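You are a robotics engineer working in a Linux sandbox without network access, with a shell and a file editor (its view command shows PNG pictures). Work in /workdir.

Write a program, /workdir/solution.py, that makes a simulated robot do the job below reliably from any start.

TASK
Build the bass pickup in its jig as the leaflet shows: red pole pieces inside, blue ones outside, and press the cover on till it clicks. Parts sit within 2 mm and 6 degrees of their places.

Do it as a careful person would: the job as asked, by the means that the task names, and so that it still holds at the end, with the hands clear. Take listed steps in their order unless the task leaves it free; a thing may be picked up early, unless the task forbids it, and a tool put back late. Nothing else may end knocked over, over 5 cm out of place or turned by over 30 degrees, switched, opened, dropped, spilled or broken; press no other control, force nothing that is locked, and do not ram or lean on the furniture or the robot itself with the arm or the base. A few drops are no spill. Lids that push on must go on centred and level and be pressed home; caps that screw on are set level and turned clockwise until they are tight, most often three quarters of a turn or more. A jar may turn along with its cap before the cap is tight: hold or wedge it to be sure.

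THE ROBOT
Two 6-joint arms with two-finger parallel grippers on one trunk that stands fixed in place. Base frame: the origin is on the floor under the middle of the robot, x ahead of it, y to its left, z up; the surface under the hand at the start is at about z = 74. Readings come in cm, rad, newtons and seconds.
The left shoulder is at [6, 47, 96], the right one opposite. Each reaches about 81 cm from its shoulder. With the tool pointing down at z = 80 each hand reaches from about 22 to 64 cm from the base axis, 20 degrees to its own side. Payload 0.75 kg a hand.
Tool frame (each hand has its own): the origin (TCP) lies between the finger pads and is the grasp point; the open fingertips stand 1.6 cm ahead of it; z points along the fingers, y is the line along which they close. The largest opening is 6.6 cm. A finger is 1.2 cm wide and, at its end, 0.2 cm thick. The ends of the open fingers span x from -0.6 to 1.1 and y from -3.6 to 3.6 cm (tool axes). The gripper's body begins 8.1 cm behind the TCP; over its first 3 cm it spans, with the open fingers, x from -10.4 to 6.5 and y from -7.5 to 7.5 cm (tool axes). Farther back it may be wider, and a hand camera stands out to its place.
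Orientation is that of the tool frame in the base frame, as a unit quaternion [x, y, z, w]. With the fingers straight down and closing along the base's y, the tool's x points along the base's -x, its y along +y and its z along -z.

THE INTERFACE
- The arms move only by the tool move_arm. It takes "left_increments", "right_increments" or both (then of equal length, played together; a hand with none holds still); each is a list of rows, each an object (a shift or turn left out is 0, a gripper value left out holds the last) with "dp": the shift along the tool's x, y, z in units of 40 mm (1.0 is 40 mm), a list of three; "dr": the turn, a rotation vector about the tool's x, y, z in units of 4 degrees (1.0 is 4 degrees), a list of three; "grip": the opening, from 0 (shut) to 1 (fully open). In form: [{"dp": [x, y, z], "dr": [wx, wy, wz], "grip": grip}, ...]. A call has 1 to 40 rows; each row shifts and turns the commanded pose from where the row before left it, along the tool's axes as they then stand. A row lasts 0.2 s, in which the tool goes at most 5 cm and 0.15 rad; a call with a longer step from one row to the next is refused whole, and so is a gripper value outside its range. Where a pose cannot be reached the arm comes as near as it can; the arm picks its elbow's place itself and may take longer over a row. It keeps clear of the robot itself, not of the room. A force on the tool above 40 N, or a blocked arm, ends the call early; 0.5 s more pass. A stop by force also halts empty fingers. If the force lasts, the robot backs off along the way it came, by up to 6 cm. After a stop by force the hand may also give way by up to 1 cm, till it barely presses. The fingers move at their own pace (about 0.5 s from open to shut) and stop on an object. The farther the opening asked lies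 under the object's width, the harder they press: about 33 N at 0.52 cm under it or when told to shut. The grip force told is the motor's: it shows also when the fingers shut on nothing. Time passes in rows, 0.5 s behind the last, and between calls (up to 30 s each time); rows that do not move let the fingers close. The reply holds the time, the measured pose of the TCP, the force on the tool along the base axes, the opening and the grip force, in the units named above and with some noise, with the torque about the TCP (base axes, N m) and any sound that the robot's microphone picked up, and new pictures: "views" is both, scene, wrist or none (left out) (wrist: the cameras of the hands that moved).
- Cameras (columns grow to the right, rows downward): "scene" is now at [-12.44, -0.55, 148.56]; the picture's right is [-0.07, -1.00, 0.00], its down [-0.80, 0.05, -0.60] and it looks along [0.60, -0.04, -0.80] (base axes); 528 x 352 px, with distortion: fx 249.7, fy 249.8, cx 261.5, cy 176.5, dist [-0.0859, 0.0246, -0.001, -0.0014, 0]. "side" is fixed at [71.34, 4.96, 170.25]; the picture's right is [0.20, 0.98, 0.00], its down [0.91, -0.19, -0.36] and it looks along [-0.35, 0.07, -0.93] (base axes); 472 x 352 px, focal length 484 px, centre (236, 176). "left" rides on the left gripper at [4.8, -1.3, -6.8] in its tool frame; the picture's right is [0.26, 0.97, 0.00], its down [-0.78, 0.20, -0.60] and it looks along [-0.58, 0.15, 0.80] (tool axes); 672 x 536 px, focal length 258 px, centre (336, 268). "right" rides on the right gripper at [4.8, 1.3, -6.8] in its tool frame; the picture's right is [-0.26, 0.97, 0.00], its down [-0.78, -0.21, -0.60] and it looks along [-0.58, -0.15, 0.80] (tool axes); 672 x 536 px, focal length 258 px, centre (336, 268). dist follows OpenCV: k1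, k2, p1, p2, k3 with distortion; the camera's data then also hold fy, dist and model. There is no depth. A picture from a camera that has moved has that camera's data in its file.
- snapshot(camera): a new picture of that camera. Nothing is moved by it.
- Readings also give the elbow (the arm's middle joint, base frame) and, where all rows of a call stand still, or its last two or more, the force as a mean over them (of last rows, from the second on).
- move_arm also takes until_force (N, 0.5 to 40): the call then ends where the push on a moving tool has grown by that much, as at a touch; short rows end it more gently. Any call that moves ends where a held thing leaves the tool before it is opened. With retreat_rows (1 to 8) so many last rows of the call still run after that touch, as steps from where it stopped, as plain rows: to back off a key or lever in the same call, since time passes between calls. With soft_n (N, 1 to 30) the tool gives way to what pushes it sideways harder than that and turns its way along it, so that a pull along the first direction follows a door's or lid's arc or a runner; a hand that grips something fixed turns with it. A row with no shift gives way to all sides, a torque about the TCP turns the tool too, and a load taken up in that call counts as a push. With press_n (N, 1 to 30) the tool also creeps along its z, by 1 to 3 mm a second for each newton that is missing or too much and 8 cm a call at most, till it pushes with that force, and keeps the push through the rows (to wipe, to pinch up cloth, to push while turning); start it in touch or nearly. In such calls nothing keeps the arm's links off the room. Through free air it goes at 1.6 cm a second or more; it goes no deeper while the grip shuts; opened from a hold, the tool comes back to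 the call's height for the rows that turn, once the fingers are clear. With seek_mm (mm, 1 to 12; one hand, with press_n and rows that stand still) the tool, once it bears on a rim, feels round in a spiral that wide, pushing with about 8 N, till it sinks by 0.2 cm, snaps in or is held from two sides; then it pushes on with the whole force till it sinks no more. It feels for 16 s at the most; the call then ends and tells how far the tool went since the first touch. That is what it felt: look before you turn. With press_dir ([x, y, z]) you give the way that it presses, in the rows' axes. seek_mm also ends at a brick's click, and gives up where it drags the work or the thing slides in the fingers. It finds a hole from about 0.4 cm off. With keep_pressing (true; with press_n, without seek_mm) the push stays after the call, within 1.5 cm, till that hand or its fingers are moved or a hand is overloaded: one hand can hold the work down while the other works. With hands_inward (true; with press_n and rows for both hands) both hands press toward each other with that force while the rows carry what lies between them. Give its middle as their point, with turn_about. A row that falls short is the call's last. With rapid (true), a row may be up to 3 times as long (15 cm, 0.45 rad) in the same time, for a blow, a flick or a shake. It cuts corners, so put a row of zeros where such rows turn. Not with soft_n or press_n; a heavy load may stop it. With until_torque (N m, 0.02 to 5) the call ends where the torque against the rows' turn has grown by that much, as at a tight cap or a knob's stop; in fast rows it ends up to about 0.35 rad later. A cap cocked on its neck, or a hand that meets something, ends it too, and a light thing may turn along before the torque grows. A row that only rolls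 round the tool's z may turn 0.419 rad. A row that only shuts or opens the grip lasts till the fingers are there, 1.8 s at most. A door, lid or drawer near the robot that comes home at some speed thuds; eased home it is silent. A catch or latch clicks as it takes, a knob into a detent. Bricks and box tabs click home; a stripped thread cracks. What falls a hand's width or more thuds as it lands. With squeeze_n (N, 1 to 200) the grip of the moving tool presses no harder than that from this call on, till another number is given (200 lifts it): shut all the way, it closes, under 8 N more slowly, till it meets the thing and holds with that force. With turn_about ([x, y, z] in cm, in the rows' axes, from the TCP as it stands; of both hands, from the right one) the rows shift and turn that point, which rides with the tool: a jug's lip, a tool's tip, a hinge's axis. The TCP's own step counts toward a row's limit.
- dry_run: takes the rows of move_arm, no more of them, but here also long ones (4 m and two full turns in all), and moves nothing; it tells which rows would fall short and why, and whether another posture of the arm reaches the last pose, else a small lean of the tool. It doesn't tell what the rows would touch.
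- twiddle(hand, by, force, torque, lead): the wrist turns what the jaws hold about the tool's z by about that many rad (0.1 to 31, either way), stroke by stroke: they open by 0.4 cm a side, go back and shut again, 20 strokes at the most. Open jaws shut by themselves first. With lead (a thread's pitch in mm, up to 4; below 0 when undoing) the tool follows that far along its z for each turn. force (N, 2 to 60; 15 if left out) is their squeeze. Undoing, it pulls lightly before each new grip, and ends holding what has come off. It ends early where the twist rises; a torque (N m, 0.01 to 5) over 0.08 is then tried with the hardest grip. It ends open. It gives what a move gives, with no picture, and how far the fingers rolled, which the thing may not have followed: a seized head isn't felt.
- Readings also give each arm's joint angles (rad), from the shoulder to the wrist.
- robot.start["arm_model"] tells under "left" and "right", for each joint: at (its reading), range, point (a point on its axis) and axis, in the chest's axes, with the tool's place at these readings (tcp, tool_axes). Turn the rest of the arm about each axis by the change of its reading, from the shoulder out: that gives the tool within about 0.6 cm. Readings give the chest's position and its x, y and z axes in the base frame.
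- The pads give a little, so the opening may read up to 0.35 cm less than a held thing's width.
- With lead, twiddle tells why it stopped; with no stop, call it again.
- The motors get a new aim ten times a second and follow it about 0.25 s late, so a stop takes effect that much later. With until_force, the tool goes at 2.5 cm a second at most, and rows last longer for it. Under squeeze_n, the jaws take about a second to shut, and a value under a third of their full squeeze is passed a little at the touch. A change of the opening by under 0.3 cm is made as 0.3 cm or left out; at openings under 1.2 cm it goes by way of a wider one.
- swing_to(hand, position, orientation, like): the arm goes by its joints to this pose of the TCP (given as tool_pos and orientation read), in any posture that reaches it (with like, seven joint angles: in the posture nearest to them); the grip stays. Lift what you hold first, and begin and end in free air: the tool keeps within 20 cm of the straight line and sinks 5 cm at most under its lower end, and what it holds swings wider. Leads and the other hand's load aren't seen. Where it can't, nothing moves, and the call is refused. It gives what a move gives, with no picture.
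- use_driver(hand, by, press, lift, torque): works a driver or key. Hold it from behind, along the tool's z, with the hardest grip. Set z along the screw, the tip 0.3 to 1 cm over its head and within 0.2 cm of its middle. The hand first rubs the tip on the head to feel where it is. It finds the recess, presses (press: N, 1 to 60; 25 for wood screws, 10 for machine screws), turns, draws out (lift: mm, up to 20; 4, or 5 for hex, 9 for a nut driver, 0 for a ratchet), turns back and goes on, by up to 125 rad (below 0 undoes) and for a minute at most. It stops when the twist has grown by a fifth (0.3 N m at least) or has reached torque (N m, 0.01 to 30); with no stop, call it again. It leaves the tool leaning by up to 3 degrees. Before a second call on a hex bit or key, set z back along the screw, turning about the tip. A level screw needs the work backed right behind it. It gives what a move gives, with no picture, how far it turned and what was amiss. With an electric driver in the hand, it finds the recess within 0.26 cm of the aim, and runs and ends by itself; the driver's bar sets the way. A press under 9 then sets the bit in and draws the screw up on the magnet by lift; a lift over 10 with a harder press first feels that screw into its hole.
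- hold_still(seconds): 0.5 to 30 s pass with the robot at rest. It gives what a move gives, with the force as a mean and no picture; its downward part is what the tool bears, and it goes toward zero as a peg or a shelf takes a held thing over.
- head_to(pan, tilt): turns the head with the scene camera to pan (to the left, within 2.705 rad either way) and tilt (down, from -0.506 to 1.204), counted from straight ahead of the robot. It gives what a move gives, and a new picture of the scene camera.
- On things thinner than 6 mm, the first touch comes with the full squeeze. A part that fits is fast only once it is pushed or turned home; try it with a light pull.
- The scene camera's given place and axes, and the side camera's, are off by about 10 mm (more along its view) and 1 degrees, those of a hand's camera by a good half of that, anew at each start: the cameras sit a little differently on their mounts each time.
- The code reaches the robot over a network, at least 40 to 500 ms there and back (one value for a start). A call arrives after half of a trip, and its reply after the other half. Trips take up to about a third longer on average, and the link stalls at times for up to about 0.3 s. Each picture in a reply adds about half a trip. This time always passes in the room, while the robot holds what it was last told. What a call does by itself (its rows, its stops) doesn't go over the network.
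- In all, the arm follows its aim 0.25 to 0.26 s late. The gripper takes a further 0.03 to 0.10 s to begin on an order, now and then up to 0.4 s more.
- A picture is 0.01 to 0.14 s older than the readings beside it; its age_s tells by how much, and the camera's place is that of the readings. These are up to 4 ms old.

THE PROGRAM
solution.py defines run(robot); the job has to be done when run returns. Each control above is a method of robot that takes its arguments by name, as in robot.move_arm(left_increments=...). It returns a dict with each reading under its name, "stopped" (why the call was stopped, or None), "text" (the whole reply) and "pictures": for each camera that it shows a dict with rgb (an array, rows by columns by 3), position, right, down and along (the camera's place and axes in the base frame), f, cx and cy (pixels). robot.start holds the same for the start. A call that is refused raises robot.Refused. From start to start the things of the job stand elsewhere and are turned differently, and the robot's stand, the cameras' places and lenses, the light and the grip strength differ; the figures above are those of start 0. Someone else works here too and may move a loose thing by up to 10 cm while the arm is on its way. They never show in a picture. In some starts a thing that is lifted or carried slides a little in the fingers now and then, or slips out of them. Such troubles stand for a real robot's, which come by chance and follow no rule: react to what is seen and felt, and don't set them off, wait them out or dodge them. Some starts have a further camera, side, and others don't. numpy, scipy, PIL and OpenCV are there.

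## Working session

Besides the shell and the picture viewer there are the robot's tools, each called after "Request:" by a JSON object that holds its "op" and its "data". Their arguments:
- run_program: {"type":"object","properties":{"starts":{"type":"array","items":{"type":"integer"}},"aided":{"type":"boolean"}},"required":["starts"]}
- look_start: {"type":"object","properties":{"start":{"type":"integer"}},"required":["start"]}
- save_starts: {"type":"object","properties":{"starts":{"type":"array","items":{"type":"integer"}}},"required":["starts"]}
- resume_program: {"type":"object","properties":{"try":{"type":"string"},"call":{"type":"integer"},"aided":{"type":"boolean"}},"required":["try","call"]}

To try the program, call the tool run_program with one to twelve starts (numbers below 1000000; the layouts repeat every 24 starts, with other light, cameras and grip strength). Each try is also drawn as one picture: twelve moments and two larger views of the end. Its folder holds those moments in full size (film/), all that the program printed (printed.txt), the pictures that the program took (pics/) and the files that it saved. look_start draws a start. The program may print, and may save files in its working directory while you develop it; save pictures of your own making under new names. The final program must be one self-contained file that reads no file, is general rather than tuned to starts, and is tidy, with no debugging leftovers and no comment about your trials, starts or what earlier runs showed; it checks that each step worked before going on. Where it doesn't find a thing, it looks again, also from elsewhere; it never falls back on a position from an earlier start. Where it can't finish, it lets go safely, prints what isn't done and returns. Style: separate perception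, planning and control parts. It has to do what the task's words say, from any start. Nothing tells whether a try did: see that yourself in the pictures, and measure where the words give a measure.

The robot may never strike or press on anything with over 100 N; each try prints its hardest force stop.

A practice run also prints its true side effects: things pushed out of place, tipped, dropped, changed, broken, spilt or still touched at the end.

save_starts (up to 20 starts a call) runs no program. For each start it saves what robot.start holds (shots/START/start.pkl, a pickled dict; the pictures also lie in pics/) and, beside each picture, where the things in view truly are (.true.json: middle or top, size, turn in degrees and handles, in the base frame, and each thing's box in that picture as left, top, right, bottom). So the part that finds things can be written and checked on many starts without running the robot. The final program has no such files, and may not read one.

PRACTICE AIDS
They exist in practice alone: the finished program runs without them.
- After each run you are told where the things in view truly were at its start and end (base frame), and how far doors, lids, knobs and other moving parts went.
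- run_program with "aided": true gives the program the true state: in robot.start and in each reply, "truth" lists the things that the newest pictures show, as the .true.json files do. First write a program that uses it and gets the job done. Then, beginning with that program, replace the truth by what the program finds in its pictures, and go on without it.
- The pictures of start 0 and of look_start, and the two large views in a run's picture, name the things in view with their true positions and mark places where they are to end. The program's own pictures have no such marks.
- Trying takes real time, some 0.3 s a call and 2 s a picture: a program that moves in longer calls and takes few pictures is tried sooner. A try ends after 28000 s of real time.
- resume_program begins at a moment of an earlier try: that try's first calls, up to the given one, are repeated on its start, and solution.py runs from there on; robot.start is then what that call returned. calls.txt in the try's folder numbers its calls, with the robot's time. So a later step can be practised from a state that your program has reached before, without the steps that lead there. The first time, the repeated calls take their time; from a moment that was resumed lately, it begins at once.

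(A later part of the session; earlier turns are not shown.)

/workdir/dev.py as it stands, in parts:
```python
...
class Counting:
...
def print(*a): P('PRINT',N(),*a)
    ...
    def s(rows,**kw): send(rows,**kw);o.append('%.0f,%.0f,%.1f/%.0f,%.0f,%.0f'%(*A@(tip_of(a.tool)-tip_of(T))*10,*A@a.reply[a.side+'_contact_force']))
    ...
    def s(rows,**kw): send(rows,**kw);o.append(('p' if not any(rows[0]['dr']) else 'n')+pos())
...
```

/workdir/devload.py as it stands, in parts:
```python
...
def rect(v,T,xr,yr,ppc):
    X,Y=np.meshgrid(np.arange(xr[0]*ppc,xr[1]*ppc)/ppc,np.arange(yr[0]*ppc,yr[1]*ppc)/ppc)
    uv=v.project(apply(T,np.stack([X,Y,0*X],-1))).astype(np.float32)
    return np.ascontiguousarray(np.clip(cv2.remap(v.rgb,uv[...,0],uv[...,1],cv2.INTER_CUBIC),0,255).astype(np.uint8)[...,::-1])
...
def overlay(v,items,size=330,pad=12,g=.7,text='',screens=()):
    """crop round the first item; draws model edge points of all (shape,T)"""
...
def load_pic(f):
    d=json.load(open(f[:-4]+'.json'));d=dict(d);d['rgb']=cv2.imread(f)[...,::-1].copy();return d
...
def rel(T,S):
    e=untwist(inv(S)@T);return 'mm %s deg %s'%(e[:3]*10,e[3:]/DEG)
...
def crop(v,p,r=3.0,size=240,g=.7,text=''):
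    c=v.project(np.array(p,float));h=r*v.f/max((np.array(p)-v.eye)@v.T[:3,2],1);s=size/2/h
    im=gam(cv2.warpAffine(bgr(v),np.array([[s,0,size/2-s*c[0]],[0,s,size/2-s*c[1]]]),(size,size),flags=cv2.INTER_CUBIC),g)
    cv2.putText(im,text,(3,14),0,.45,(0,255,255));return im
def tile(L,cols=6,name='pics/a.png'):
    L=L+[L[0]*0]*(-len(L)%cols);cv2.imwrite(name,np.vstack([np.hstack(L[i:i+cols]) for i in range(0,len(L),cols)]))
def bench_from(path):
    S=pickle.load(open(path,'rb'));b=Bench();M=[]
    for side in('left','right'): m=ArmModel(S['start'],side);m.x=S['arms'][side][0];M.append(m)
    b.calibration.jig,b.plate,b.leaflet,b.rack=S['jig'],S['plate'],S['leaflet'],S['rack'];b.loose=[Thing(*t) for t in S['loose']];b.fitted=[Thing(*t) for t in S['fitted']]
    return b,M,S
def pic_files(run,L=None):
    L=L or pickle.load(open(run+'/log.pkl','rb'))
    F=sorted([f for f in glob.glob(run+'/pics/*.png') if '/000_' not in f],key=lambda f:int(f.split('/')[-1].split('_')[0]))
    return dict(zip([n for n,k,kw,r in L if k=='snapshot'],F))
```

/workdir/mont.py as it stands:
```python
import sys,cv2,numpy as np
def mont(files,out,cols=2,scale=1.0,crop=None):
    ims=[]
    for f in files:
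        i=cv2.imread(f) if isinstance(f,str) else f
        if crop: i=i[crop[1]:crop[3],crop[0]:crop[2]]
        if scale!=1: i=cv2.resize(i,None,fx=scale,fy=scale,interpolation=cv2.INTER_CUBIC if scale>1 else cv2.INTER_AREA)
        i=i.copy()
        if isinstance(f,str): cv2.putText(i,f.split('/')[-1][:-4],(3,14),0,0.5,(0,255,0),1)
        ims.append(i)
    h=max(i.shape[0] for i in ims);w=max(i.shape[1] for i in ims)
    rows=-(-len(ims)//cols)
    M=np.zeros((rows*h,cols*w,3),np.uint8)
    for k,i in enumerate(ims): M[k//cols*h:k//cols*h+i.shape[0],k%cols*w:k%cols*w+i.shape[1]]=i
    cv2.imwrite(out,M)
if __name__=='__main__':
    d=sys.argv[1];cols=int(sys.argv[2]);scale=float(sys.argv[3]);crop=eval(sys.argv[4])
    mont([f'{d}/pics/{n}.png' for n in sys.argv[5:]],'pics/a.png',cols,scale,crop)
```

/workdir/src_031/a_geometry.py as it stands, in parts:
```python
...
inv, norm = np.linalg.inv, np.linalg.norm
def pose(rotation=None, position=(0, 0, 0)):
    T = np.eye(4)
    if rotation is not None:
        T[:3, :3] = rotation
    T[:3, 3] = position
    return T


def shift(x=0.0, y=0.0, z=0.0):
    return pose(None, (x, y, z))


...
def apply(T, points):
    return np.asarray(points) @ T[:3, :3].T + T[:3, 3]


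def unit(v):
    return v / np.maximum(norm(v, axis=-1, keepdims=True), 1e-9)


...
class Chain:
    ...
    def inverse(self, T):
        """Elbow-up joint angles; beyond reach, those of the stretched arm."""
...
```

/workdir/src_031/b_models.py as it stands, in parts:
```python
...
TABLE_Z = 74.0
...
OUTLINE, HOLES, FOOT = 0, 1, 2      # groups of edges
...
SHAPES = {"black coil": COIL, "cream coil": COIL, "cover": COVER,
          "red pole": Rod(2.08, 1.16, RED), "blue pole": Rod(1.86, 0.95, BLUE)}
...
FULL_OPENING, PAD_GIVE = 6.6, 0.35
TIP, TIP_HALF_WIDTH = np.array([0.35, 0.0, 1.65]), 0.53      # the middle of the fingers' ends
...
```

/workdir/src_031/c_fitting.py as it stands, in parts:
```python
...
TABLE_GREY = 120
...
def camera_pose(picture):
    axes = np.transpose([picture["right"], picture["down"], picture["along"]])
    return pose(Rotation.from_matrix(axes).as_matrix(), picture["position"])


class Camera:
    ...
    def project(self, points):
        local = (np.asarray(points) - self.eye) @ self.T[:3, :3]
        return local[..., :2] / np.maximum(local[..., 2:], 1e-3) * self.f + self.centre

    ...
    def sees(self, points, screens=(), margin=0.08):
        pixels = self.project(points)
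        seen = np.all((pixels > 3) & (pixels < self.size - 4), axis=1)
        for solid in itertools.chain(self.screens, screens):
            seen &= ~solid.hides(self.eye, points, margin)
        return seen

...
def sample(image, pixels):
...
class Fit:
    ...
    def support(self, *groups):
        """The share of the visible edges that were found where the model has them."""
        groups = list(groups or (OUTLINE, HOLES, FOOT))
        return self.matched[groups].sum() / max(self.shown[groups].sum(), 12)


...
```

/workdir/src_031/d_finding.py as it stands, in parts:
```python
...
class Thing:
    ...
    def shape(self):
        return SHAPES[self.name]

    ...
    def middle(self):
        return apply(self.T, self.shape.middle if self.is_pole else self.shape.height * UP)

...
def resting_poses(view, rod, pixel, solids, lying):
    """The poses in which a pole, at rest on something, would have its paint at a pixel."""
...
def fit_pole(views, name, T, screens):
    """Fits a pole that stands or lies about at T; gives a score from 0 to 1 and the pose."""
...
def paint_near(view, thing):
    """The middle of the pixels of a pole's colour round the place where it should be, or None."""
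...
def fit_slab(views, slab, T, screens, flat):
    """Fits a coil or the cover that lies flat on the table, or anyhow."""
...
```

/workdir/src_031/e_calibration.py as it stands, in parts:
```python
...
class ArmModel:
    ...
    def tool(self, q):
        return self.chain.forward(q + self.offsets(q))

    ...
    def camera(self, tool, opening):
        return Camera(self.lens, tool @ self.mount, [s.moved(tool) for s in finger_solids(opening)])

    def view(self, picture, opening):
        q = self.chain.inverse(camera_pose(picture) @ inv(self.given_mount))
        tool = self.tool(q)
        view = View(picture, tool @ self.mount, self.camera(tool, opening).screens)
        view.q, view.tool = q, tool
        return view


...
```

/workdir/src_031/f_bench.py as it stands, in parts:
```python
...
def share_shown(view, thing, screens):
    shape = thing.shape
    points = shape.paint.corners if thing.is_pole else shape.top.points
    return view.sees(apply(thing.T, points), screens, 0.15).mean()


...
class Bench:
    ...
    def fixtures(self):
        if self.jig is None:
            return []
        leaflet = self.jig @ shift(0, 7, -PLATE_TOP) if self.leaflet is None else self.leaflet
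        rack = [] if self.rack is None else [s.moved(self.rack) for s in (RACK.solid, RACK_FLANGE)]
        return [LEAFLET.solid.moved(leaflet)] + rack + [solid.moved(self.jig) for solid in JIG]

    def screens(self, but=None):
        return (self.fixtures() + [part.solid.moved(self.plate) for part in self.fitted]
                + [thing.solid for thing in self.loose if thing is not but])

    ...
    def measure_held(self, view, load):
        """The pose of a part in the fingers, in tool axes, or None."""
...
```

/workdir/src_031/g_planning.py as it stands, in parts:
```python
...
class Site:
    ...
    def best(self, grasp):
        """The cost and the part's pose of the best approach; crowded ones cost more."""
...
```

```bash
cd /workdir && cat devload.py; grep -E "PRINT|STOP|END|None|located|search|PLAN" runs/031_start87/dev.txt | cut -c1-330 | head -50
```

```text
import pickle,sys,glob,time
for _f in sorted(glob.glob('/workdir/src/[a-z]_*.py')): exec(compile(open(_f).read(),_f,'exec'))
np.set_printoptions(precision=2,suppress=True,linewidth=200,floatmode='fixed',sign=' ')
from mont import mont
def bgr(p): return np.ascontiguousarray(np.clip(p['rgb'] if isinstance(p,dict) else p.rgb,0,255).astype(np.uint8)[...,::-1])
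def gam(i,g=0.55): return (255*(i/255.)**g).astype(np.uint8)
def view3(h,pic,opening=6.6,_c={}):
    if not _c:
        st=pickle.load(open('shots/3/start.pkl','rb'));cal=pickle.load(open('cal3.pkl','rb'))
        for k in cal:
            m=_c[k]=ArmModel(st,k);m.x[:6]=cal[k][1];m.x[6:12]=untwist(inv(m.given_mount)@cal[k][2])
    return _c[h].view(pic,opening)
def rect(v,T,xr,yr,ppc):
    X,Y=np.meshgrid(np.arange(xr[0]*ppc,xr[1]*ppc)/ppc,np.arange(yr[0]*ppc,yr[1]*ppc)/ppc)
    uv=v.project(apply(T,np.stack([X,Y,0*X],-1))).astype(np.float32)
    return np.ascontiguousarray(np.clip(cv2.remap(v.rgb,uv[...,0],uv[...,1],cv2.INTER_CUBIC),0,255).astype(np.uint8)[...,::-1])
def grid(im,xr,yr,ppc,step=1,col=(0,255,0)):
    o=im.copy()
    for x in np.arange(np.ceil(xr[0]),xr[1],step): cv2.line(o,(int((x-xr[0])*ppc),0),(int((x-xr[0])*ppc),9999),col if x else (0,0,255));cv2.putText(o,'%g'%x,(int((x-xr[0])*ppc)+2,12),0,.4,col)
    for y in np.arange(np.ceil(yr[0]),yr[1],step): cv2.line(o,(0,int((y-yr[0])*ppc)),(9999,int((y-yr[0])*ppc)),col if y else (0,0,255));cv2.putText(o,'%g'%y,(2,int((y-yr[0])*ppc)-2),0,.4,col)
    return cv2.addWeighted(im,.55,o,.45,0)
def overlay(v,items,size=330,pad=12,g=.7,text='',screens=()):
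    """crop round the first item; draws model edge points of all (shape,T)"""
    U=[]
    for sh,T in items:
        e=sh.edges(apply(inv(T),v.eye));P=apply(T,e.points);U.append((v.project(P),v.sees(P,screens)))
    u=np.clip(U[0][0],0,v.size);c=(u.min(0)+u.max(0))/2;s=size/(np.ptp(u,axis=0).max()+2*pad)
    A=np.array([[s,0,size/2-s*c[0]],[0,s,size/2-s*c[1]]]);im=gam(cv2.warpAffine(bgr(v),A,(size,size),flags=cv2.INTER_CUBIC),g)
    for k,(u,ok) in enumerate(U):
        for p in (u[ok]-c)*s+size/2: cv2.circle(im,(int(p[0]*16),int(p[1]*16)),14,[(0,255,0),(255,255,0),(255,0,255)][min(k,2)],-1,cv2.LINE_AA,4)
    cv2.putText(im,text,(3,14),0,.45,(0,255,255));return im
def dims(views,make,d0,T,free=(0,1,2,5),iters=6):
    """joint fit of shape dimensions and pose; each view may shift a little"""
    d=np.array(d0,float);n=len(d);x=np.zeros(6);sh=np.zeros((len(views),3))
    for reach in (4,3,2,2,2,2)[:iters]:
        F=[]
        for k,v in enumerate(views):
            Tk=shift(*sh[k])@T@twist(x);eye=apply(inv(Tk),v.eye);e=make(d).edges(eye);ok=v.sees(apply(Tk,e.points))
            if ok.sum()>10: F.append((k,v,eye,ok,len(ok),*search_edges(v,e[ok].moved(Tk),reach)))
        def res(z):
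            S=make(z[:n]);xx=np.zeros(6);xx[list(free)]=z[n:n+len(free)];s=z[n+len(free):].reshape(-1,3);o=[]
            for k,v,eye,ok,m,px,nr,w in F:
                P=S.edges(eye).points
                o.append(np.sum((v.project(apply(shift(*s[k])@T@twist(xx),P[ok]))-px)*nr,1)*np.sqrt(w) if len(P)==m else np.zeros(ok.sum()))
            return np.concatenate(o+[s.ravel()/0.02,(z[:n]-d0)/0.5])
        z0=np.r_[d,x[list(free)],sh.ravel()];r,J=jacobian(res,z0);st=np.zeros(len(z0))
        for i in range(6):
            w=1/(1+((r+J@st)/(0.2*reach))**2)**2;w[-sh.size-n:]=1;st=-np.linalg.solve(J.T@(J*w[:,None])+1e-6*np.eye(len(z0)),J.T@(w*r))
        z=z0+st;d=z[:n];x[list(free)]=z[n:n+len(free)];sh=z[n+len(free):].reshape(-1,3)
    return d,T@twist(x),sh
import json,copy
def load_pic(f):
    d=json.load(open(f[:-4]+'.json'));d=dict(d);d['rgb']=cv2.imread(f)[...,::-1].copy();return d
def model_from(state,side):
    S=pickle.load(open(state,'rb'));m=ArmModel(S['start'],side);m.x=S['arms'][side][0];return m,S
def rel(T,S):
    e=untwist(inv(S)@T);return 'mm %s deg %s'%(e[:3]*10,e[3:]/DEG)
def run_views(run,state=None):
    state=state or sorted(glob.glob(run+'/state_*.pkl'))[0];V=[];S=None;M={}
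    for side in('left','right'): M[side],S=model_from(state,side)
    for f in sorted(glob.glob(run+'/pics/*_left.png')+glob.glob(run+'/pics/*_right.png')):
        side=f[:-4].split('_')[-1]
        if '/000_' in f: continue
        v=M[side].view(load_pic(f),6.6);v.name=f.split('/')[-1][:-4];v.side=side;V.append(v)
    return V,S,M
def crop(v,p,r=3.0,size=240,g=.7,text=''):
    c=v.project(np.array(p,float));h=r*v.f/max((np.array(p)-v.eye)@v.T[:3,2],1);s=size/2/h
    im=gam(cv2.warpAffine(bgr(v),np.array([[s,0,size/2-s*c[0]],[0,s,size/2-s*c[1]]]),(size,size),flags=cv2.INTER_CUBIC),g)
    cv2.putText(im,text,(3,14),0,.45,(0,255,255));return im
def tile(L,cols=6,name='pics/a.png'):
    L=L+[L[0]*0]*(-len(L)%cols);cv2.imwrite(name,np.vstack([np.hstack(L[i:i+cols]) for i in range(0,len(L),cols)]))
def bench_from(path):
    S=pickle.load(open(path,'rb'));b=Bench();M=[]
    for side in('left','right'): m=ArmModel(S['start'],side);m.x=S['arms'][side][0];M.append(m)
    b.calibration.jig,b.plate,b.leaflet,b.rack=S['jig'],S['plate'],S['leaflet'],S['rack'];b.loose=[Thing(*t) for t in S['loose']];b.fitted=[Thing(*t) for t in S['fitted']]
    return b,M,S
def pic_files(run,L=None):
    L=L or pickle.load(open(run+'/log.pkl','rb'))
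    F=sorted([f for f in glob.glob(run+'/pics/*.png') if '/000_' not in f],key=lambda f:int(f.split('/')[-1].split('_')[0]))
    return dict(zip([n for n,k,kw,r in L if k=='snapshot'],F))
search 11 calls 44 62 missing [] redp(41.7,2.4) blac(20.0,-25.2) blup(52.9,-10.6) crec(45.2,-9.3) covo(61.3,-31.7) redp(42.1,33.9) redp(33.0,17.6) blup(40.5,13.6) redp(64.1,24.5) blup(64.1,31.4) blup(64.4,2.0) leaflet [72.67 17.00] rack [56.13 22.42]
PLAN 62 clearing [64.36  2.01] [36.00  0.00] L  lean 51 off 0.0 cost 7.7 span 57.7 49.3 (0.7s)
  located 64 [0.0 0.0 0.0|0.0 0.0 0.0] redp(41.7,2.4) blac(20.0,-25.2) blup(52.9,-10.6) crec(45.2,-9.3) covo(61.3,-31.7) redp(42.1,33.9) redp(33.0,17.6) blup(40.5,13.6) redp(64.1,24.5) blup(64.1,31.4)
PRINT 64 Trying again: the blue pole is not where it was.
search 1 calls 64 66 missing [] redp(41.6,2.4) blac(20.0,-25.2) blup(52.7,-9.9,L) crec(45.2,-9.3) covo(61.3,-31.7) redp(42.1,33.9) redp(33.0,17.6) blup(40.5,13.6) redp(64.1,24.5) blup(64.1,31.4) blup(66.0,8.8,L) leaflet [72.67 17.00] rack [56.13 22.42]
PLAN none black coil redp(41.6,2.4) blac(20.0,-25.2) blup(52.7,-9.9,L) crec(45.2,-9.3) covo(61.3,-31.7) redp(42.1,33.9) redp(33.0,17.6) blup(40.5,13.6) redp(64.1,24.5) blup(64.1,31.4) blup(66.0,8.8,L)
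PRINT 66 Trying again: no black coil is in reach.
search 1 calls 66 73 missing [] redp(41.6,2.4) blup(52.7,-9.9,L) crec(45.4,-9.4) covo(61.3,-31.7) redp(42.2,34.0) redp(33.0,17.6) blup(40.5,13.6) redp(64.3,24.4) blup(64.1,31.4) blup(66.0,8.8,L) blac(67.3,17.4) leaflet [72.67 17.00] rack [56.13 22.42]
PLAN 73 black coil [67.27 17.39] [32.00  3.00] L skew 20 lean -42 off 1.0 cost 7.5 span 57.9 45.8 (0.6s)
  located 75 [2.8 2.3 3.5|-0.3 -0.7 0.2] 
PLAN 101 black coil [32.06  2.83] seat L  lean -45 off 2.0 cost 6.0 span 45.7 58.4 (0.0s)
PLAN 164 cream coil [45.39 -9.40] [32.00  0.00] R  lean -6 off 0.0 cost 0.0 span 55.0 56.3 (1.1s)
PLAN 199 cream coil [32.09  0.22] seat L  lean -39 off 0.0 cost 5.5 span 48.3 58.0 (0.3s)
PLAN 237 red pole [41.58  2.57] seat L  lean -30 off 0.0 cost 1.2 span 53.9 56.9 (0.1s)
PLAN 297 red pole [42.22 33.96] seat L  lean -42 off 0.0 cost 2.9 span 52.8 57.7 (0.3s)
PLAN 369 red pole [32.91 17.66] seat L  lean -24 off 0.0 cost 0.8 span 46.5 56.9 (0.1s)
PLAN 461 red pole [64.15 24.49] seat L  lean -36 off 0.0 cost 2.3 span 55.7 57.3 (0.2s)
PLAN 510 blue pole [40.53 13.71] seat L  lean -27 off 0.0 cost 3.5 span 55.7 56.9 (0.7s)
PLAN 578 blue pole [ 52.96 -10.47] seat R  lean -39 off 0.0 cost 4.7 span 55.9 57.5 (0.6s)
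PLAN 613 blue pole [64.11 31.39] seat L  lean -21 off 0.0 cost 3.1 span 54.7 57.0 (0.8s)
PLAN 665 blue pole [66.42  8.77] seat L  lean -42 off 0.0 cost 6.0 span 57.8 57.7 (0.3s)
PLAN 768 cover [ 61.29 -31.66] [38.00  0.00] R  lean -15 off 0.0 cost 0.3 span 51.9 52.1 (0.3s)
PLAN 804 cover [38.03  0.03] seat L  lean -45 off 1.0 cost 3.5 span 44.6 57.9 (0.0s)
PRINT 883 The pickup is built and its cover has clicked home.
END 884 17:44:42 cpu 303 mem 273
```

```bash
cd /workdir && grep -E "PRINT|STOP|END|None|located|search|PLAN" runs/031_start72/dev.txt | cut -c1-330 | head -40; echo; grep -E "PRINT|STOP|END|None|located|search" runs/031_start94/dev.txt | cut -c1-330 | head; ls runs/031_start72 | head -40; nproc; free -g
```

```text
search 11 calls 46 56 missing [] redp(47.1,-1.0) blup(44.0,4.2) covo(54.5,-17.4) blac(44.7,-20.2) redp(41.7,-0.3) blup(41.3,17.4) redp(40.3,8.5,L) crec(40.3,-11.9) redp(41.2,5.7,L) redp(38.0,12.4) blup(59.5,14.4) blup(49.8,46.2) leaflet [63.57 16.46] rack [50.89 28.52]
PLAN 56 black coil [ 44.69 -20.24] [32.00 -3.00] R  lean -6 off 0.0 cost 0.0 span 47.0 53.4 (0.4s)
PLAN 93 black coil [32.05 -2.98] seat L  lean -12 off 0.0 cost 0.2 span 51.9 57.0 (0.0s)
PLAN 134 cream coil [ 40.19 -11.91] [32.00 -3.00] R  lean -6 off 0.0 cost 0.0 span 50.8 53.4 (1.9s)
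  located 137 [0.4 1.2 0.6|-0.3 -0.0 0.0] redp(47.1,-1.0) blup(44.1,4.5) covo(54.4,-17.3) redp(41.3,-0.1) blup(41.3,17.4) redp(40.3,8.5,L) redp(38.0,12.4) blup(59.5,14.4) blup(49.8,46.2) crec(40.2,-11.8)
PLAN 168 cream coil [32.11 -2.99] seat L  lean -6 off 0.0 cost 3.0 span 54.0 56.5 (0.6s)
PLAN 226 red pole [41.30 -0.08] seat L  lean -9 off 0.0 cost 0.1 span 55.9 56.6 (0.1s)
PLAN 287 red pole [41.20  5.48] seat L  lean -15 off 0.0 cost 0.4 span 52.7 57.1 (0.2s)
PLAN 321 red pole [38.18 12.44] seat L  lean -6 off 0.0 cost 0.0 span 49.0 56.2 (0.1s)
PLAN 375 red pole [47.41 -0.95] seat L  lean -18 off 0.0 cost 0.5 span 57.1 54.6 (0.1s)
  held 391 None
PRINT 391 Trying again: the red pole sits badly in the fingers.
PLAN 412 red pole [38.05 -0.10] seat L  lean -6 off 0.0 cost 0.7 span 56.1 56.6 (0.2s)
PLAN 444 blue pole [44.20  4.29] seat L  lean -6 off 0.0 cost 2.7 span 55.9 56.4 (1.6s)
PLAN 477 blue pole [41.14 17.35] seat L  lean -15 off 0.0 cost 2.9 span 50.6 57.1 (1.0s)
PLAN 515 blue pole [49.78 46.23] seat L  lean -6 off 0.0 cost 2.6 span 46.4 56.0 (1.6s)
PLAN 584 blue pole [59.72 14.43] seat L  lean -18 off 0.0 cost 3.0 span 56.8 54.3 (1.0s)
PLAN 626 cover [ 54.44 -17.28] [38.00  0.00] R  lean -6 off 0.0 cost 0.0 span 54.9 54.8 (0.3s)
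PLAN 665 cover [38.21  0.25] seat L  lean -9 off 0.0 cost 0.1 span 53.8 56.7 (0.0s)
PRINT 785 The pickup is built and its cover has clicked home.
END 786 17:36:07 cpu 45 mem 264

search 11 calls 43 62 missing [] redp(46.1,14.9) redp(39.7,-5.2) blup(55.3,-14.9) blup(57.4,18.8) blup(49.6,-11.3) blup(38.8,0.7) crec(50.7,-22.0) redp(28.4,14.1) blac(32.1,4.9) redp(62.6,22.2) covo(62.7,-20.0) leaflet [ 70.08 -10.61] rack [50.72 18.37]
  located 604 [-4.1 -1.5 5.5|3.2 90.0 3.2] 
PRINT 604 Trying again: the blue pole needs another grasp.
PRINT 732 The pickup is built and its cover has clicked home.
END 733 17:41:23 cpu 46 mem 254
calls.txt
dev.txt
film
film.png
log.pkl
pics
printed.txt
sheet.png
solution.py
state_134.pkl
state_168.pkl
state_226.pkl
state_287.pkl
state_321.pkl
state_375.pkl
state_391.pkl
state_444.pkl
state_477.pkl
state_515.pkl
state_56.pkl
state_584.pkl
state_626.pkl
state_665.pkl
state_93.pkl
2
               total        used        free      shared  buff/cache   available
Mem:               3           0           3           0           0           3
Swap:              0           0           0
```

```bash
cd /workdir && cat > an14.py <<'EOF'
from devload import *
out=[]
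def states(run): return sorted(int(f.split('_')[-1][:-4]) for f in glob.glob(run+'/state_*.pkl'))
def show(run,calls,spots):
    F=pic_files(run);b,M,S=bench_from('%s/state_%d.pkl'%(run,states(run)[0]))
    for n,f in F.items():
        if not calls[0]<=n<=calls[1]: continue
        m=M[0] if 'left' in f else M[1];v=m.view(load_pic(f),6.6)
        for name,p in spots:
            P=np.array([[*p,TABLE_Z+1.4]])
            if v.sees(P)[0] and norm(P[0]-v.eye)<45:
                txt=''
                if 'pole' in name:
                    th=Thing(name,shift(*p,TABLE_Z));px=paint_near(v,th)
                    if px is not None:
                        sc=b.fixtures()+[t.solid for t in b.loose if norm(t.middle[:2]-p)>2]
                        r=[max([fit_pole([v],name,T,sc) for T in resting_poses(v,SHAPES[name],px,sc,ly)]+[(0,None)],key=lambda a:a[0]) for ly in (False,True)]
                        txt='%.2f %.2f'%(r[0][0],r[1][0])
                out.append(crop(v,P[0],3 if 'pole' in name else 9,200,text='%d d%.0f %s'%(n,norm(P[0]-v.eye),txt)))
show('runs/031_start87',(44,66),[('black coil',(20,-25.2)),('blue pole',(52.9,-10.5)),('blue pole',(66.4,8.8))])
show('runs/031_start72',(46,56),[('red pole',(41.2,5.5)),('red pole',(40.3,8.5))])
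tile(out,8)
EOF
python3 an14.py
```

```text
(no output)
```

View /workdir/pics/a.png

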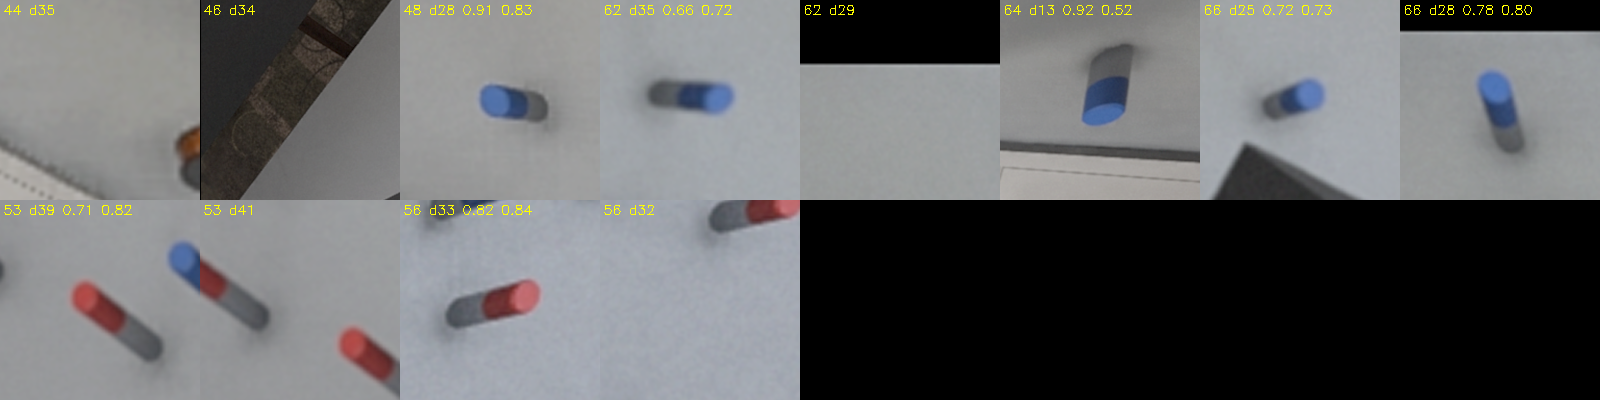

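```bash
cd /workdir && cat > an15.py <<'EOF'
from devload import *
def states(run): return sorted(int(f.split('_')[-1][:-4]) for f in glob.glob(run+'/state_*.pkl'))
for run in sorted(glob.glob('runs/031_*')+glob.glob('runs/030_*')):
    F=pic_files(run);s=states(run);b,M,S=bench_from('%s/state_%d.pkl'%(run,s[0]))
    o=[]
    for n,f in F.items():
        if not 44<=n<=s[0]: continue
        m=M[0] if 'left' in f else M[1];v=m.view(load_pic(f),6.6)
        for t in b.loose:
            if not t.is_pole and abs(norm(t.middle-v.eye)-t.seen_from)<.3 and share_shown(v,t,b.screens(t))>.6:
                fit=fit_slab([v],t.shape,t.T,b.screens(t),True)
                P=apply(t.T,t.shape.rim[0]+1.0*t.shape.rim[1]);P=P[v.sees(P,b.screens())]
                g=sample(v.rgb,v.project(P)).mean(1)/TABLE_GREY
                o.append('%s d%.0f %.2f %.2f ring %.2f'%(t.name[:3],t.seen_from,fit.support(OUTLINE),fit.support(HOLES),np.median(g)))
    print(run[5:],' | '.join(o))
EOF
python3 an15.py
```

```text
030_start49 cov d22 0.92 0.98 ring 0.95 | bla d26 1.00 0.99 ring 1.04
030_start52 cov d23 0.99 0.95 ring 0.94 | cre d21 1.00 0.99 ring 0.91 | cov d23 0.98 0.86 ring 0.89 | bla d25 0.97 0.94 ring 0.83
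030_start55 cov d25 1.00 0.99 ring 0.68 | cre d28 1.00 0.95 ring 0.96 | bla d21 0.97 0.87 ring 0.98
030_start59 cov d19 0.92 0.98 ring 0.92 | bla d22 0.97 0.90 ring 0.69 | bla d22 0.93 0.79 ring 0.75 | cre d23 1.00 0.97 ring 1.01
030_start60 cre d22 1.00 1.00 ring 0.57 | bla d29 0.92 1.00 ring 0.99 | cov d23 0.97 1.00 ring 0.84
030_start61 cov d24 0.92 0.98 ring 0.77 | cre d28 1.00 0.86 ring 0.75 | bla d23 0.87 0.89 ring 1.05
030_start62 cov d22 0.96 0.84 ring 1.02 | bla d26 0.75 0.94 ring 1.02 | cre d23 0.99 0.99 ring 0.66
030_start64 bla d25 0.90 0.90 ring 0.85 | cov d23 0.99 0.99 ring 0.99 | cre d22 0.99 1.00 ring 0.63
030_start67 bla d32 0.87 0.98 ring 0.93 | cre d22 1.00 0.95 ring 0.67 | cov d28 0.98 0.98 ring 0.91
030_start69 cov d24 0.98 0.97 ring 0.97 | cov d24 0.98 0.99 ring 1.04 | bla d23 0.86 0.99 ring 0.94 | cre d25 1.00 1.00 ring 0.67
031_start49 bla d25 0.84 0.96 ring 0.84 | cre d24 1.00 1.00 ring 1.04
031_start61 cre d28 1.00 0.87 ring 0.75 | cov d19 1.00 0.97 ring 0.89 | bla d26 0.96 0.98 ring 0.82
031_start72 cov d22 0.99 0.98 ring 0.98 | bla d21 0.96 0.90 ring 0.95 | cre d26 1.00 0.86 ring 0.89
031_start75 cov d21 0.97 1.00 ring 0.99 | bla d32 0.98 0.98 ring 1.16 | cre d21 1.00 1.00 ring 0.93
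031_start82 cov d31 0.99 1.00 ring 0.85 | bla d21 0.94 0.99 ring 0.75 | cre d32 0.99 0.97 ring 1.05
031_start87 bla d34 0.67 0.57 ring 0.63 | cre d32 1.00 0.98 ring 0.92 | cov d23 0.99 0.99 ring 0.85
031_start89 bla d30 0.95 0.98 ring 1.08 | cre d26 1.00 0.90 ring 1.03
031_start92 cre d22 1.00 1.00 ring 0.87 | cov d21 0.98 1.00 ring 0.84
031_start94 bla d21 0.70 0.86 ring 0.86 | cre d23 1.00 1.00 ring 0.89 | cov d45 0.97 0.79 ring 1.00
031_start95 cre d22 1.00 1.00 ring 0.76 | bla d21 0.73 0.94 ring 0.70 | cov d20 0.95 0.97 ring 0.96
```

```bash
cd /workdir && cat > an16.py <<'EOF'
from devload import *
run='runs/031_start72';F=pic_files(run);b,M,S=bench_from(run+'/state_391.pkl');out=[]
load=Thing(*S['arms']['left'][5])
for n in sorted(F):
    if 388<=n<=398:
        v=M[0].view(load_pic(F[n]),0.8+PAD_GIVE)
        out.append(overlay(v,[(load.shape,v.tool@load.T)],size=400,pad=45,text=str(n)))
        h=b.measure_held(v,load);print(n,h is not None and rel(h,load.T))
        out.append(crop(v,apply(v.tool,TIP),3,400))
tile(out,4)
EOF
python3 an16.py; grep -A12 "PLAN 375" runs/031_start72/dev.txt | cut -c1-250
```

```text
391 mm [-0.17 -0.21  0.13] deg [ 0.05  4.97  0.01]
393 mm [ 1.51 -0.11 -0.17] deg [ 0.10 -0.41  0.03]
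396 mm [ 1.61 -0.15 -0.46] deg [ 0.09 -0.14  0.03]
PLAN 375 red pole [47.41 -0.95] seat L  lean -18 off 0.0 cost 0.5 span 57.1 54.6 (0.1s)
  lower 379 0.05 9 n-1.2,-0.6,-0.2
  held 391 None
PRINT 391 Trying again: the red pole sits badly in the fingers.
checkpoint 391 t=614 17:19:39
  held 393 [1.5 -0.1 -0.1|0.1 -0.4 0.0]
  held 396 [0.1 -0.0 -0.3|0.1 0.2 0.0]
  lower 397 -0.10 14 n1.2,-0.1,-0.3
PLAN 412 red pole [38.05 -0.10] seat L  lean -6 off 0.0 cost 0.7 span 56.1 56.6 (0.2s)
  lower 416 0.05 7 n-1.7,-0.8,-1.0
  held 427 [1.3 -0.4 -0.0|0.1 -0.3 0.0]
  lower 428 0.40 12 n-0.1,0.4,18.4 n-1.0,-0.7,15.9 n-0.2,-0.5,15.7 n-0.5,0.3,12.6 n-0.0,0.5,12.3 p0.0,0.4,12.2 p-0.1,0.3,11.8 n-0.3,0.2,8.7 p-0.7,0.2,6.4 p-0.2,0.2,5.9 p-0.4,0.2,3.7
  held 440 [0.2 0.1 -0.2|0.0 -0.3 0.0]
```

View /workdir/pics/a.png

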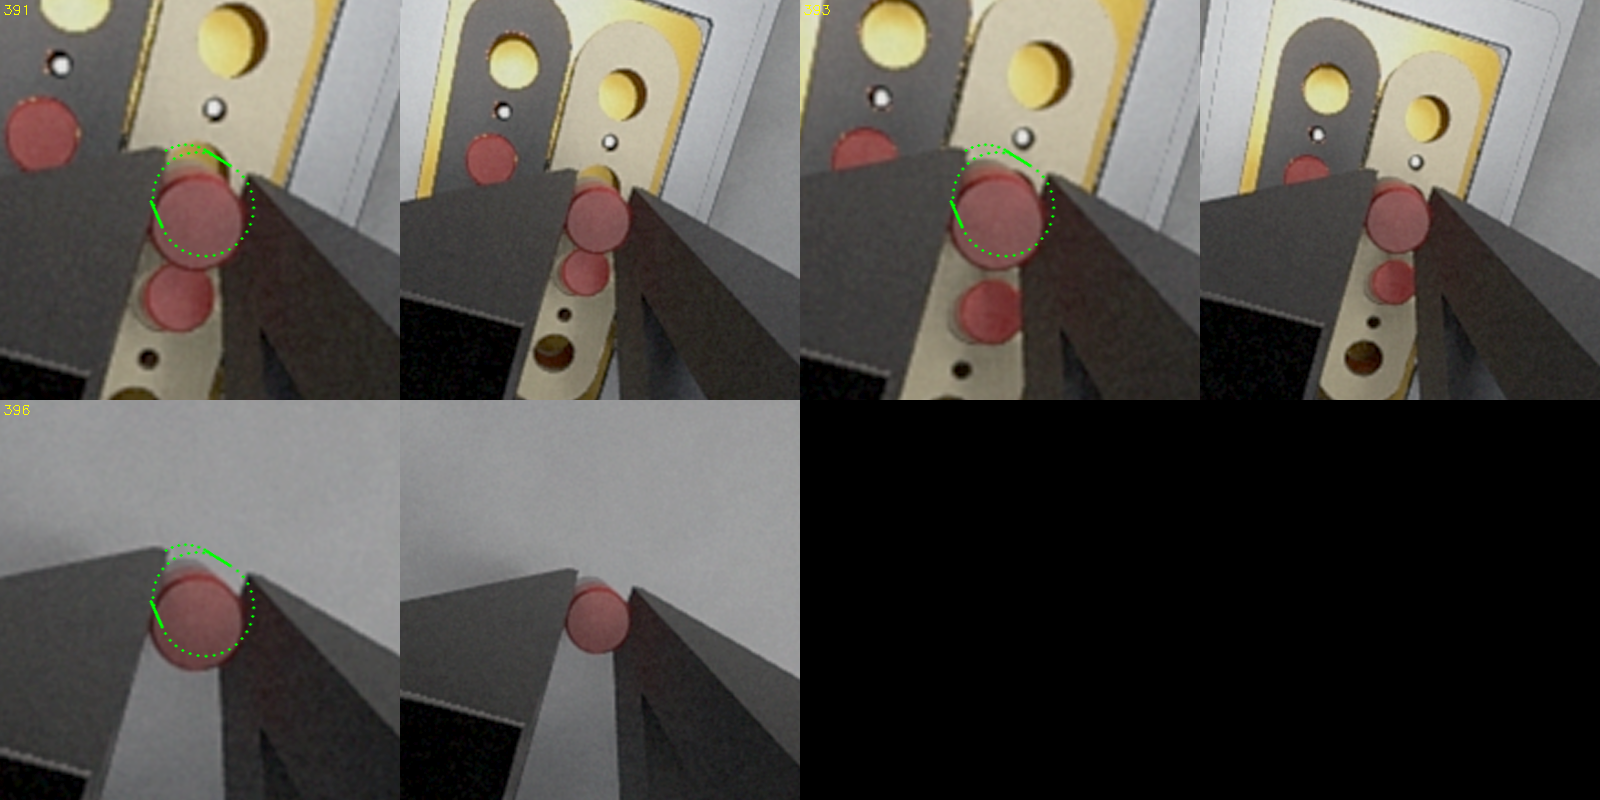

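```bash
cd /workdir && cat ed.py; python3 - <<'EOF'
import json,glob
f=sorted(glob.glob('shots/3/pics/*.true.json'))
d=json.load(open(f[0]));print(f)
L=d if isinstance(d,list) else d.get('things',d)
for t in L: print({k:v for k,v in t.items() if k!='box'})
EOF
grep -h "plate" runs/03*/dev.txt | grep -v PRINT | awk '{print $2}' | sort | uniq -c; grep -h "plate False" runs/03*/dev.txt | head; awk 'length>100{print FILENAME": "FNR": "length}' src/*.py; python3 -m pyflakes --version
```

```text
def sub(p,pairs):
    p='/workdir/src/'+p if '/' not in p else p
    s=open(p).read()
    for a,b in pairs:
        if isinstance(a,tuple):
            i=s.index(a[0]);j=s.index(a[1],i) if a[1] else len(s);s=s[:i]+b+s[j:]
        else:
            assert a in s,(p,a);s=s.replace(a,b,1)
    open(p,'w').write(s)
['shots/3/pics/000_left.true.json', 'shots/3/pics/000_right.true.json', 'shots/3/pics/000_scene.true.json', 'shots/3/pics/000_side.true.json']
{'name': 'cream coil', 'centre': [44.7, -16.5, 74.6], 'size': [8.4, 2.2, 1.3], 'yaw': -69.0, 'tilt': 0, 'foot_top_z': [74.0, 75.3]}
{'name': 'black coil', 'centre': [61.7, -23.7, 74.6], 'size': [8.4, 2.2, 1.3], 'yaw': 93.0, 'tilt': 0, 'foot_top_z': [74.0, 75.3]}
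{'name': 'tall red pole piece', 'centre': [36.4, 21.7, 75.0], 'size': [1.0, 1.0, 2.1], 'yaw': -14.0, 'tilt': 0, 'foot_top_z': [74.0, 76.1]}
{'name': 'tall red pole piece', 'centre': [58.3, 6.0, 75.0], 'size': [1.0, 1.0, 2.1], 'yaw': 82.0, 'tilt': 0, 'foot_top_z': [74.0, 76.1]}
{'name': 'tall red pole piece', 'centre': [44.3, 5.3, 75.0], 'size': [1.0, 1.0, 2.1], 'yaw': -106.0, 'tilt': 0, 'foot_top_z': [74.0, 76.1]}
{'name': 'tall red pole piece', 'centre': [37.0, -7.7, 75.0], 'size': [1.0, 1.0, 2.1], 'yaw': 54.0, 'tilt': 0, 'foot_top_z': [74.0, 76.1]}
{'name': 'short blue pole piece', 'centre': [44.1, 21.8, 74.9], 'size': [1.0, 1.0, 1.9], 'yaw': 113.0, 'tilt': 0, 'foot_top_z': [74.0, 75.9]}
{'name': 'short blue pole piece', 'centre': [42.9, 17.9, 74.9], 'size': [1.0, 1.0, 1.9], 'yaw': 32.0, 'tilt': 0, 'foot_top_z': [74.0, 75.9]}
{'name': 'short blue pole piece', 'centre': [60.0, 16.0, 74.9], 'size': [1.0, 1.0, 1.9], 'yaw': -95.0, 'tilt': 0, 'foot_top_z': [74.0, 75.9]}
{'name': 'short blue pole piece', 'centre': [49.2, 29.8, 74.9], 'size': [1.0, 1.0, 1.9], 'yaw': -15.0, 'tilt': 0, 'foot_top_z': [74.0, 75.9]}
{'name': 'pickup cover', 'centre': [40.0, -31.0, 74.9], 'size': [8.9, 4.9, 1.8], 'yaw': -114.0, 'tilt': 0, 'foot_top_z': [74.0, 75.7]}
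{'name': 'pickup baseplate', 'centre': [52.0, 0.0, 76.0], 'size': [9.6, 5.4, 1.2], 'yaw': -90.0, 'tilt': 0, 'foot_top_z': [75.4, 76.6]}
{'name': 'pickup leaflet', 'centre': [76.9, 6.2, 87.3], 'size': [42.0, 19.3, 26.5], 'yaw': -99.0, 'tilt': 0, 'foot_top_z': [74.0, 100.5]}
     16 True
src/f_bench.py: 184: 106
src/f_bench.py: 218: 103
src/g_planning.py: 12: 102
src/g_planning.py: 263: 101
src/g_planning.py: 320: 101
src/g_planning.py: 377: 102
src/g_planning.py: 381: 102
src/i_task.py: 235: 101
python3.13: No module named pyflakes
```

```bash
cd /workdir && cat > an17.py <<'EOF'
from devload import *
def states(run): return sorted(int(f.split('_')[-1][:-4]) for f in glob.glob(run+'/state_*.pkl'))
done={};
for run in sorted(glob.glob('runs/029_*')+glob.glob('runs/031_*')+glob.glob('runs/030_*')):
    k=int(run.split('start')[-1])%24
    if k in done: continue
    F=pic_files(run);s=states(run);b,M,S=bench_from('%s/state_%d.pkl'%(run,s[-1]))
    if b.leaflet is None: print(run,'no leaflet');continue
    up=unit(np.array([0,19.3/2,26.5]));face=b.leaflet@pose(np.c_[(1,0,0),-up,np.cross((1,0,0),-up)],up*28.2)
    G=apply(face,[(x,y,0) for x in np.linspace(-20,20,9) for y in np.linspace(3,26,6)]);best=(0,None)
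    for n,f in F.items():
        if n>s[0]+60: break
        m=M[0] if 'left' in f else M[1];d=json.load(open(f[:-4]+'.json'));d['rgb']=np.zeros((536,672,0))
        q=m.chain.inverse(camera_pose(d)@inv(m.given_mount));c=m.camera(m.tool(q),6.6)
        sight=c.eye-G;w=(c.sees(G)&((G-c.eye)@c.T[:3,2]>3))*np.minimum(abs(unit(sight)@face[:3,2])/norm(sight,axis=1)**2*900,0.8)
        if w.sum()>best[0]: best=(w.sum(),f,m)
    v=best[2].view(load_pic(best[1]),6.6);im=rect(v,face,(-21,21),(0,28),7.6);cv2.putText(im,str(k),(3,18),0,.6,(0,0,255),2);done[k]=im
tile([done[k] for k in sorted(done)],6)
EOF
python3 an17.py
```

```text
(no output)
```

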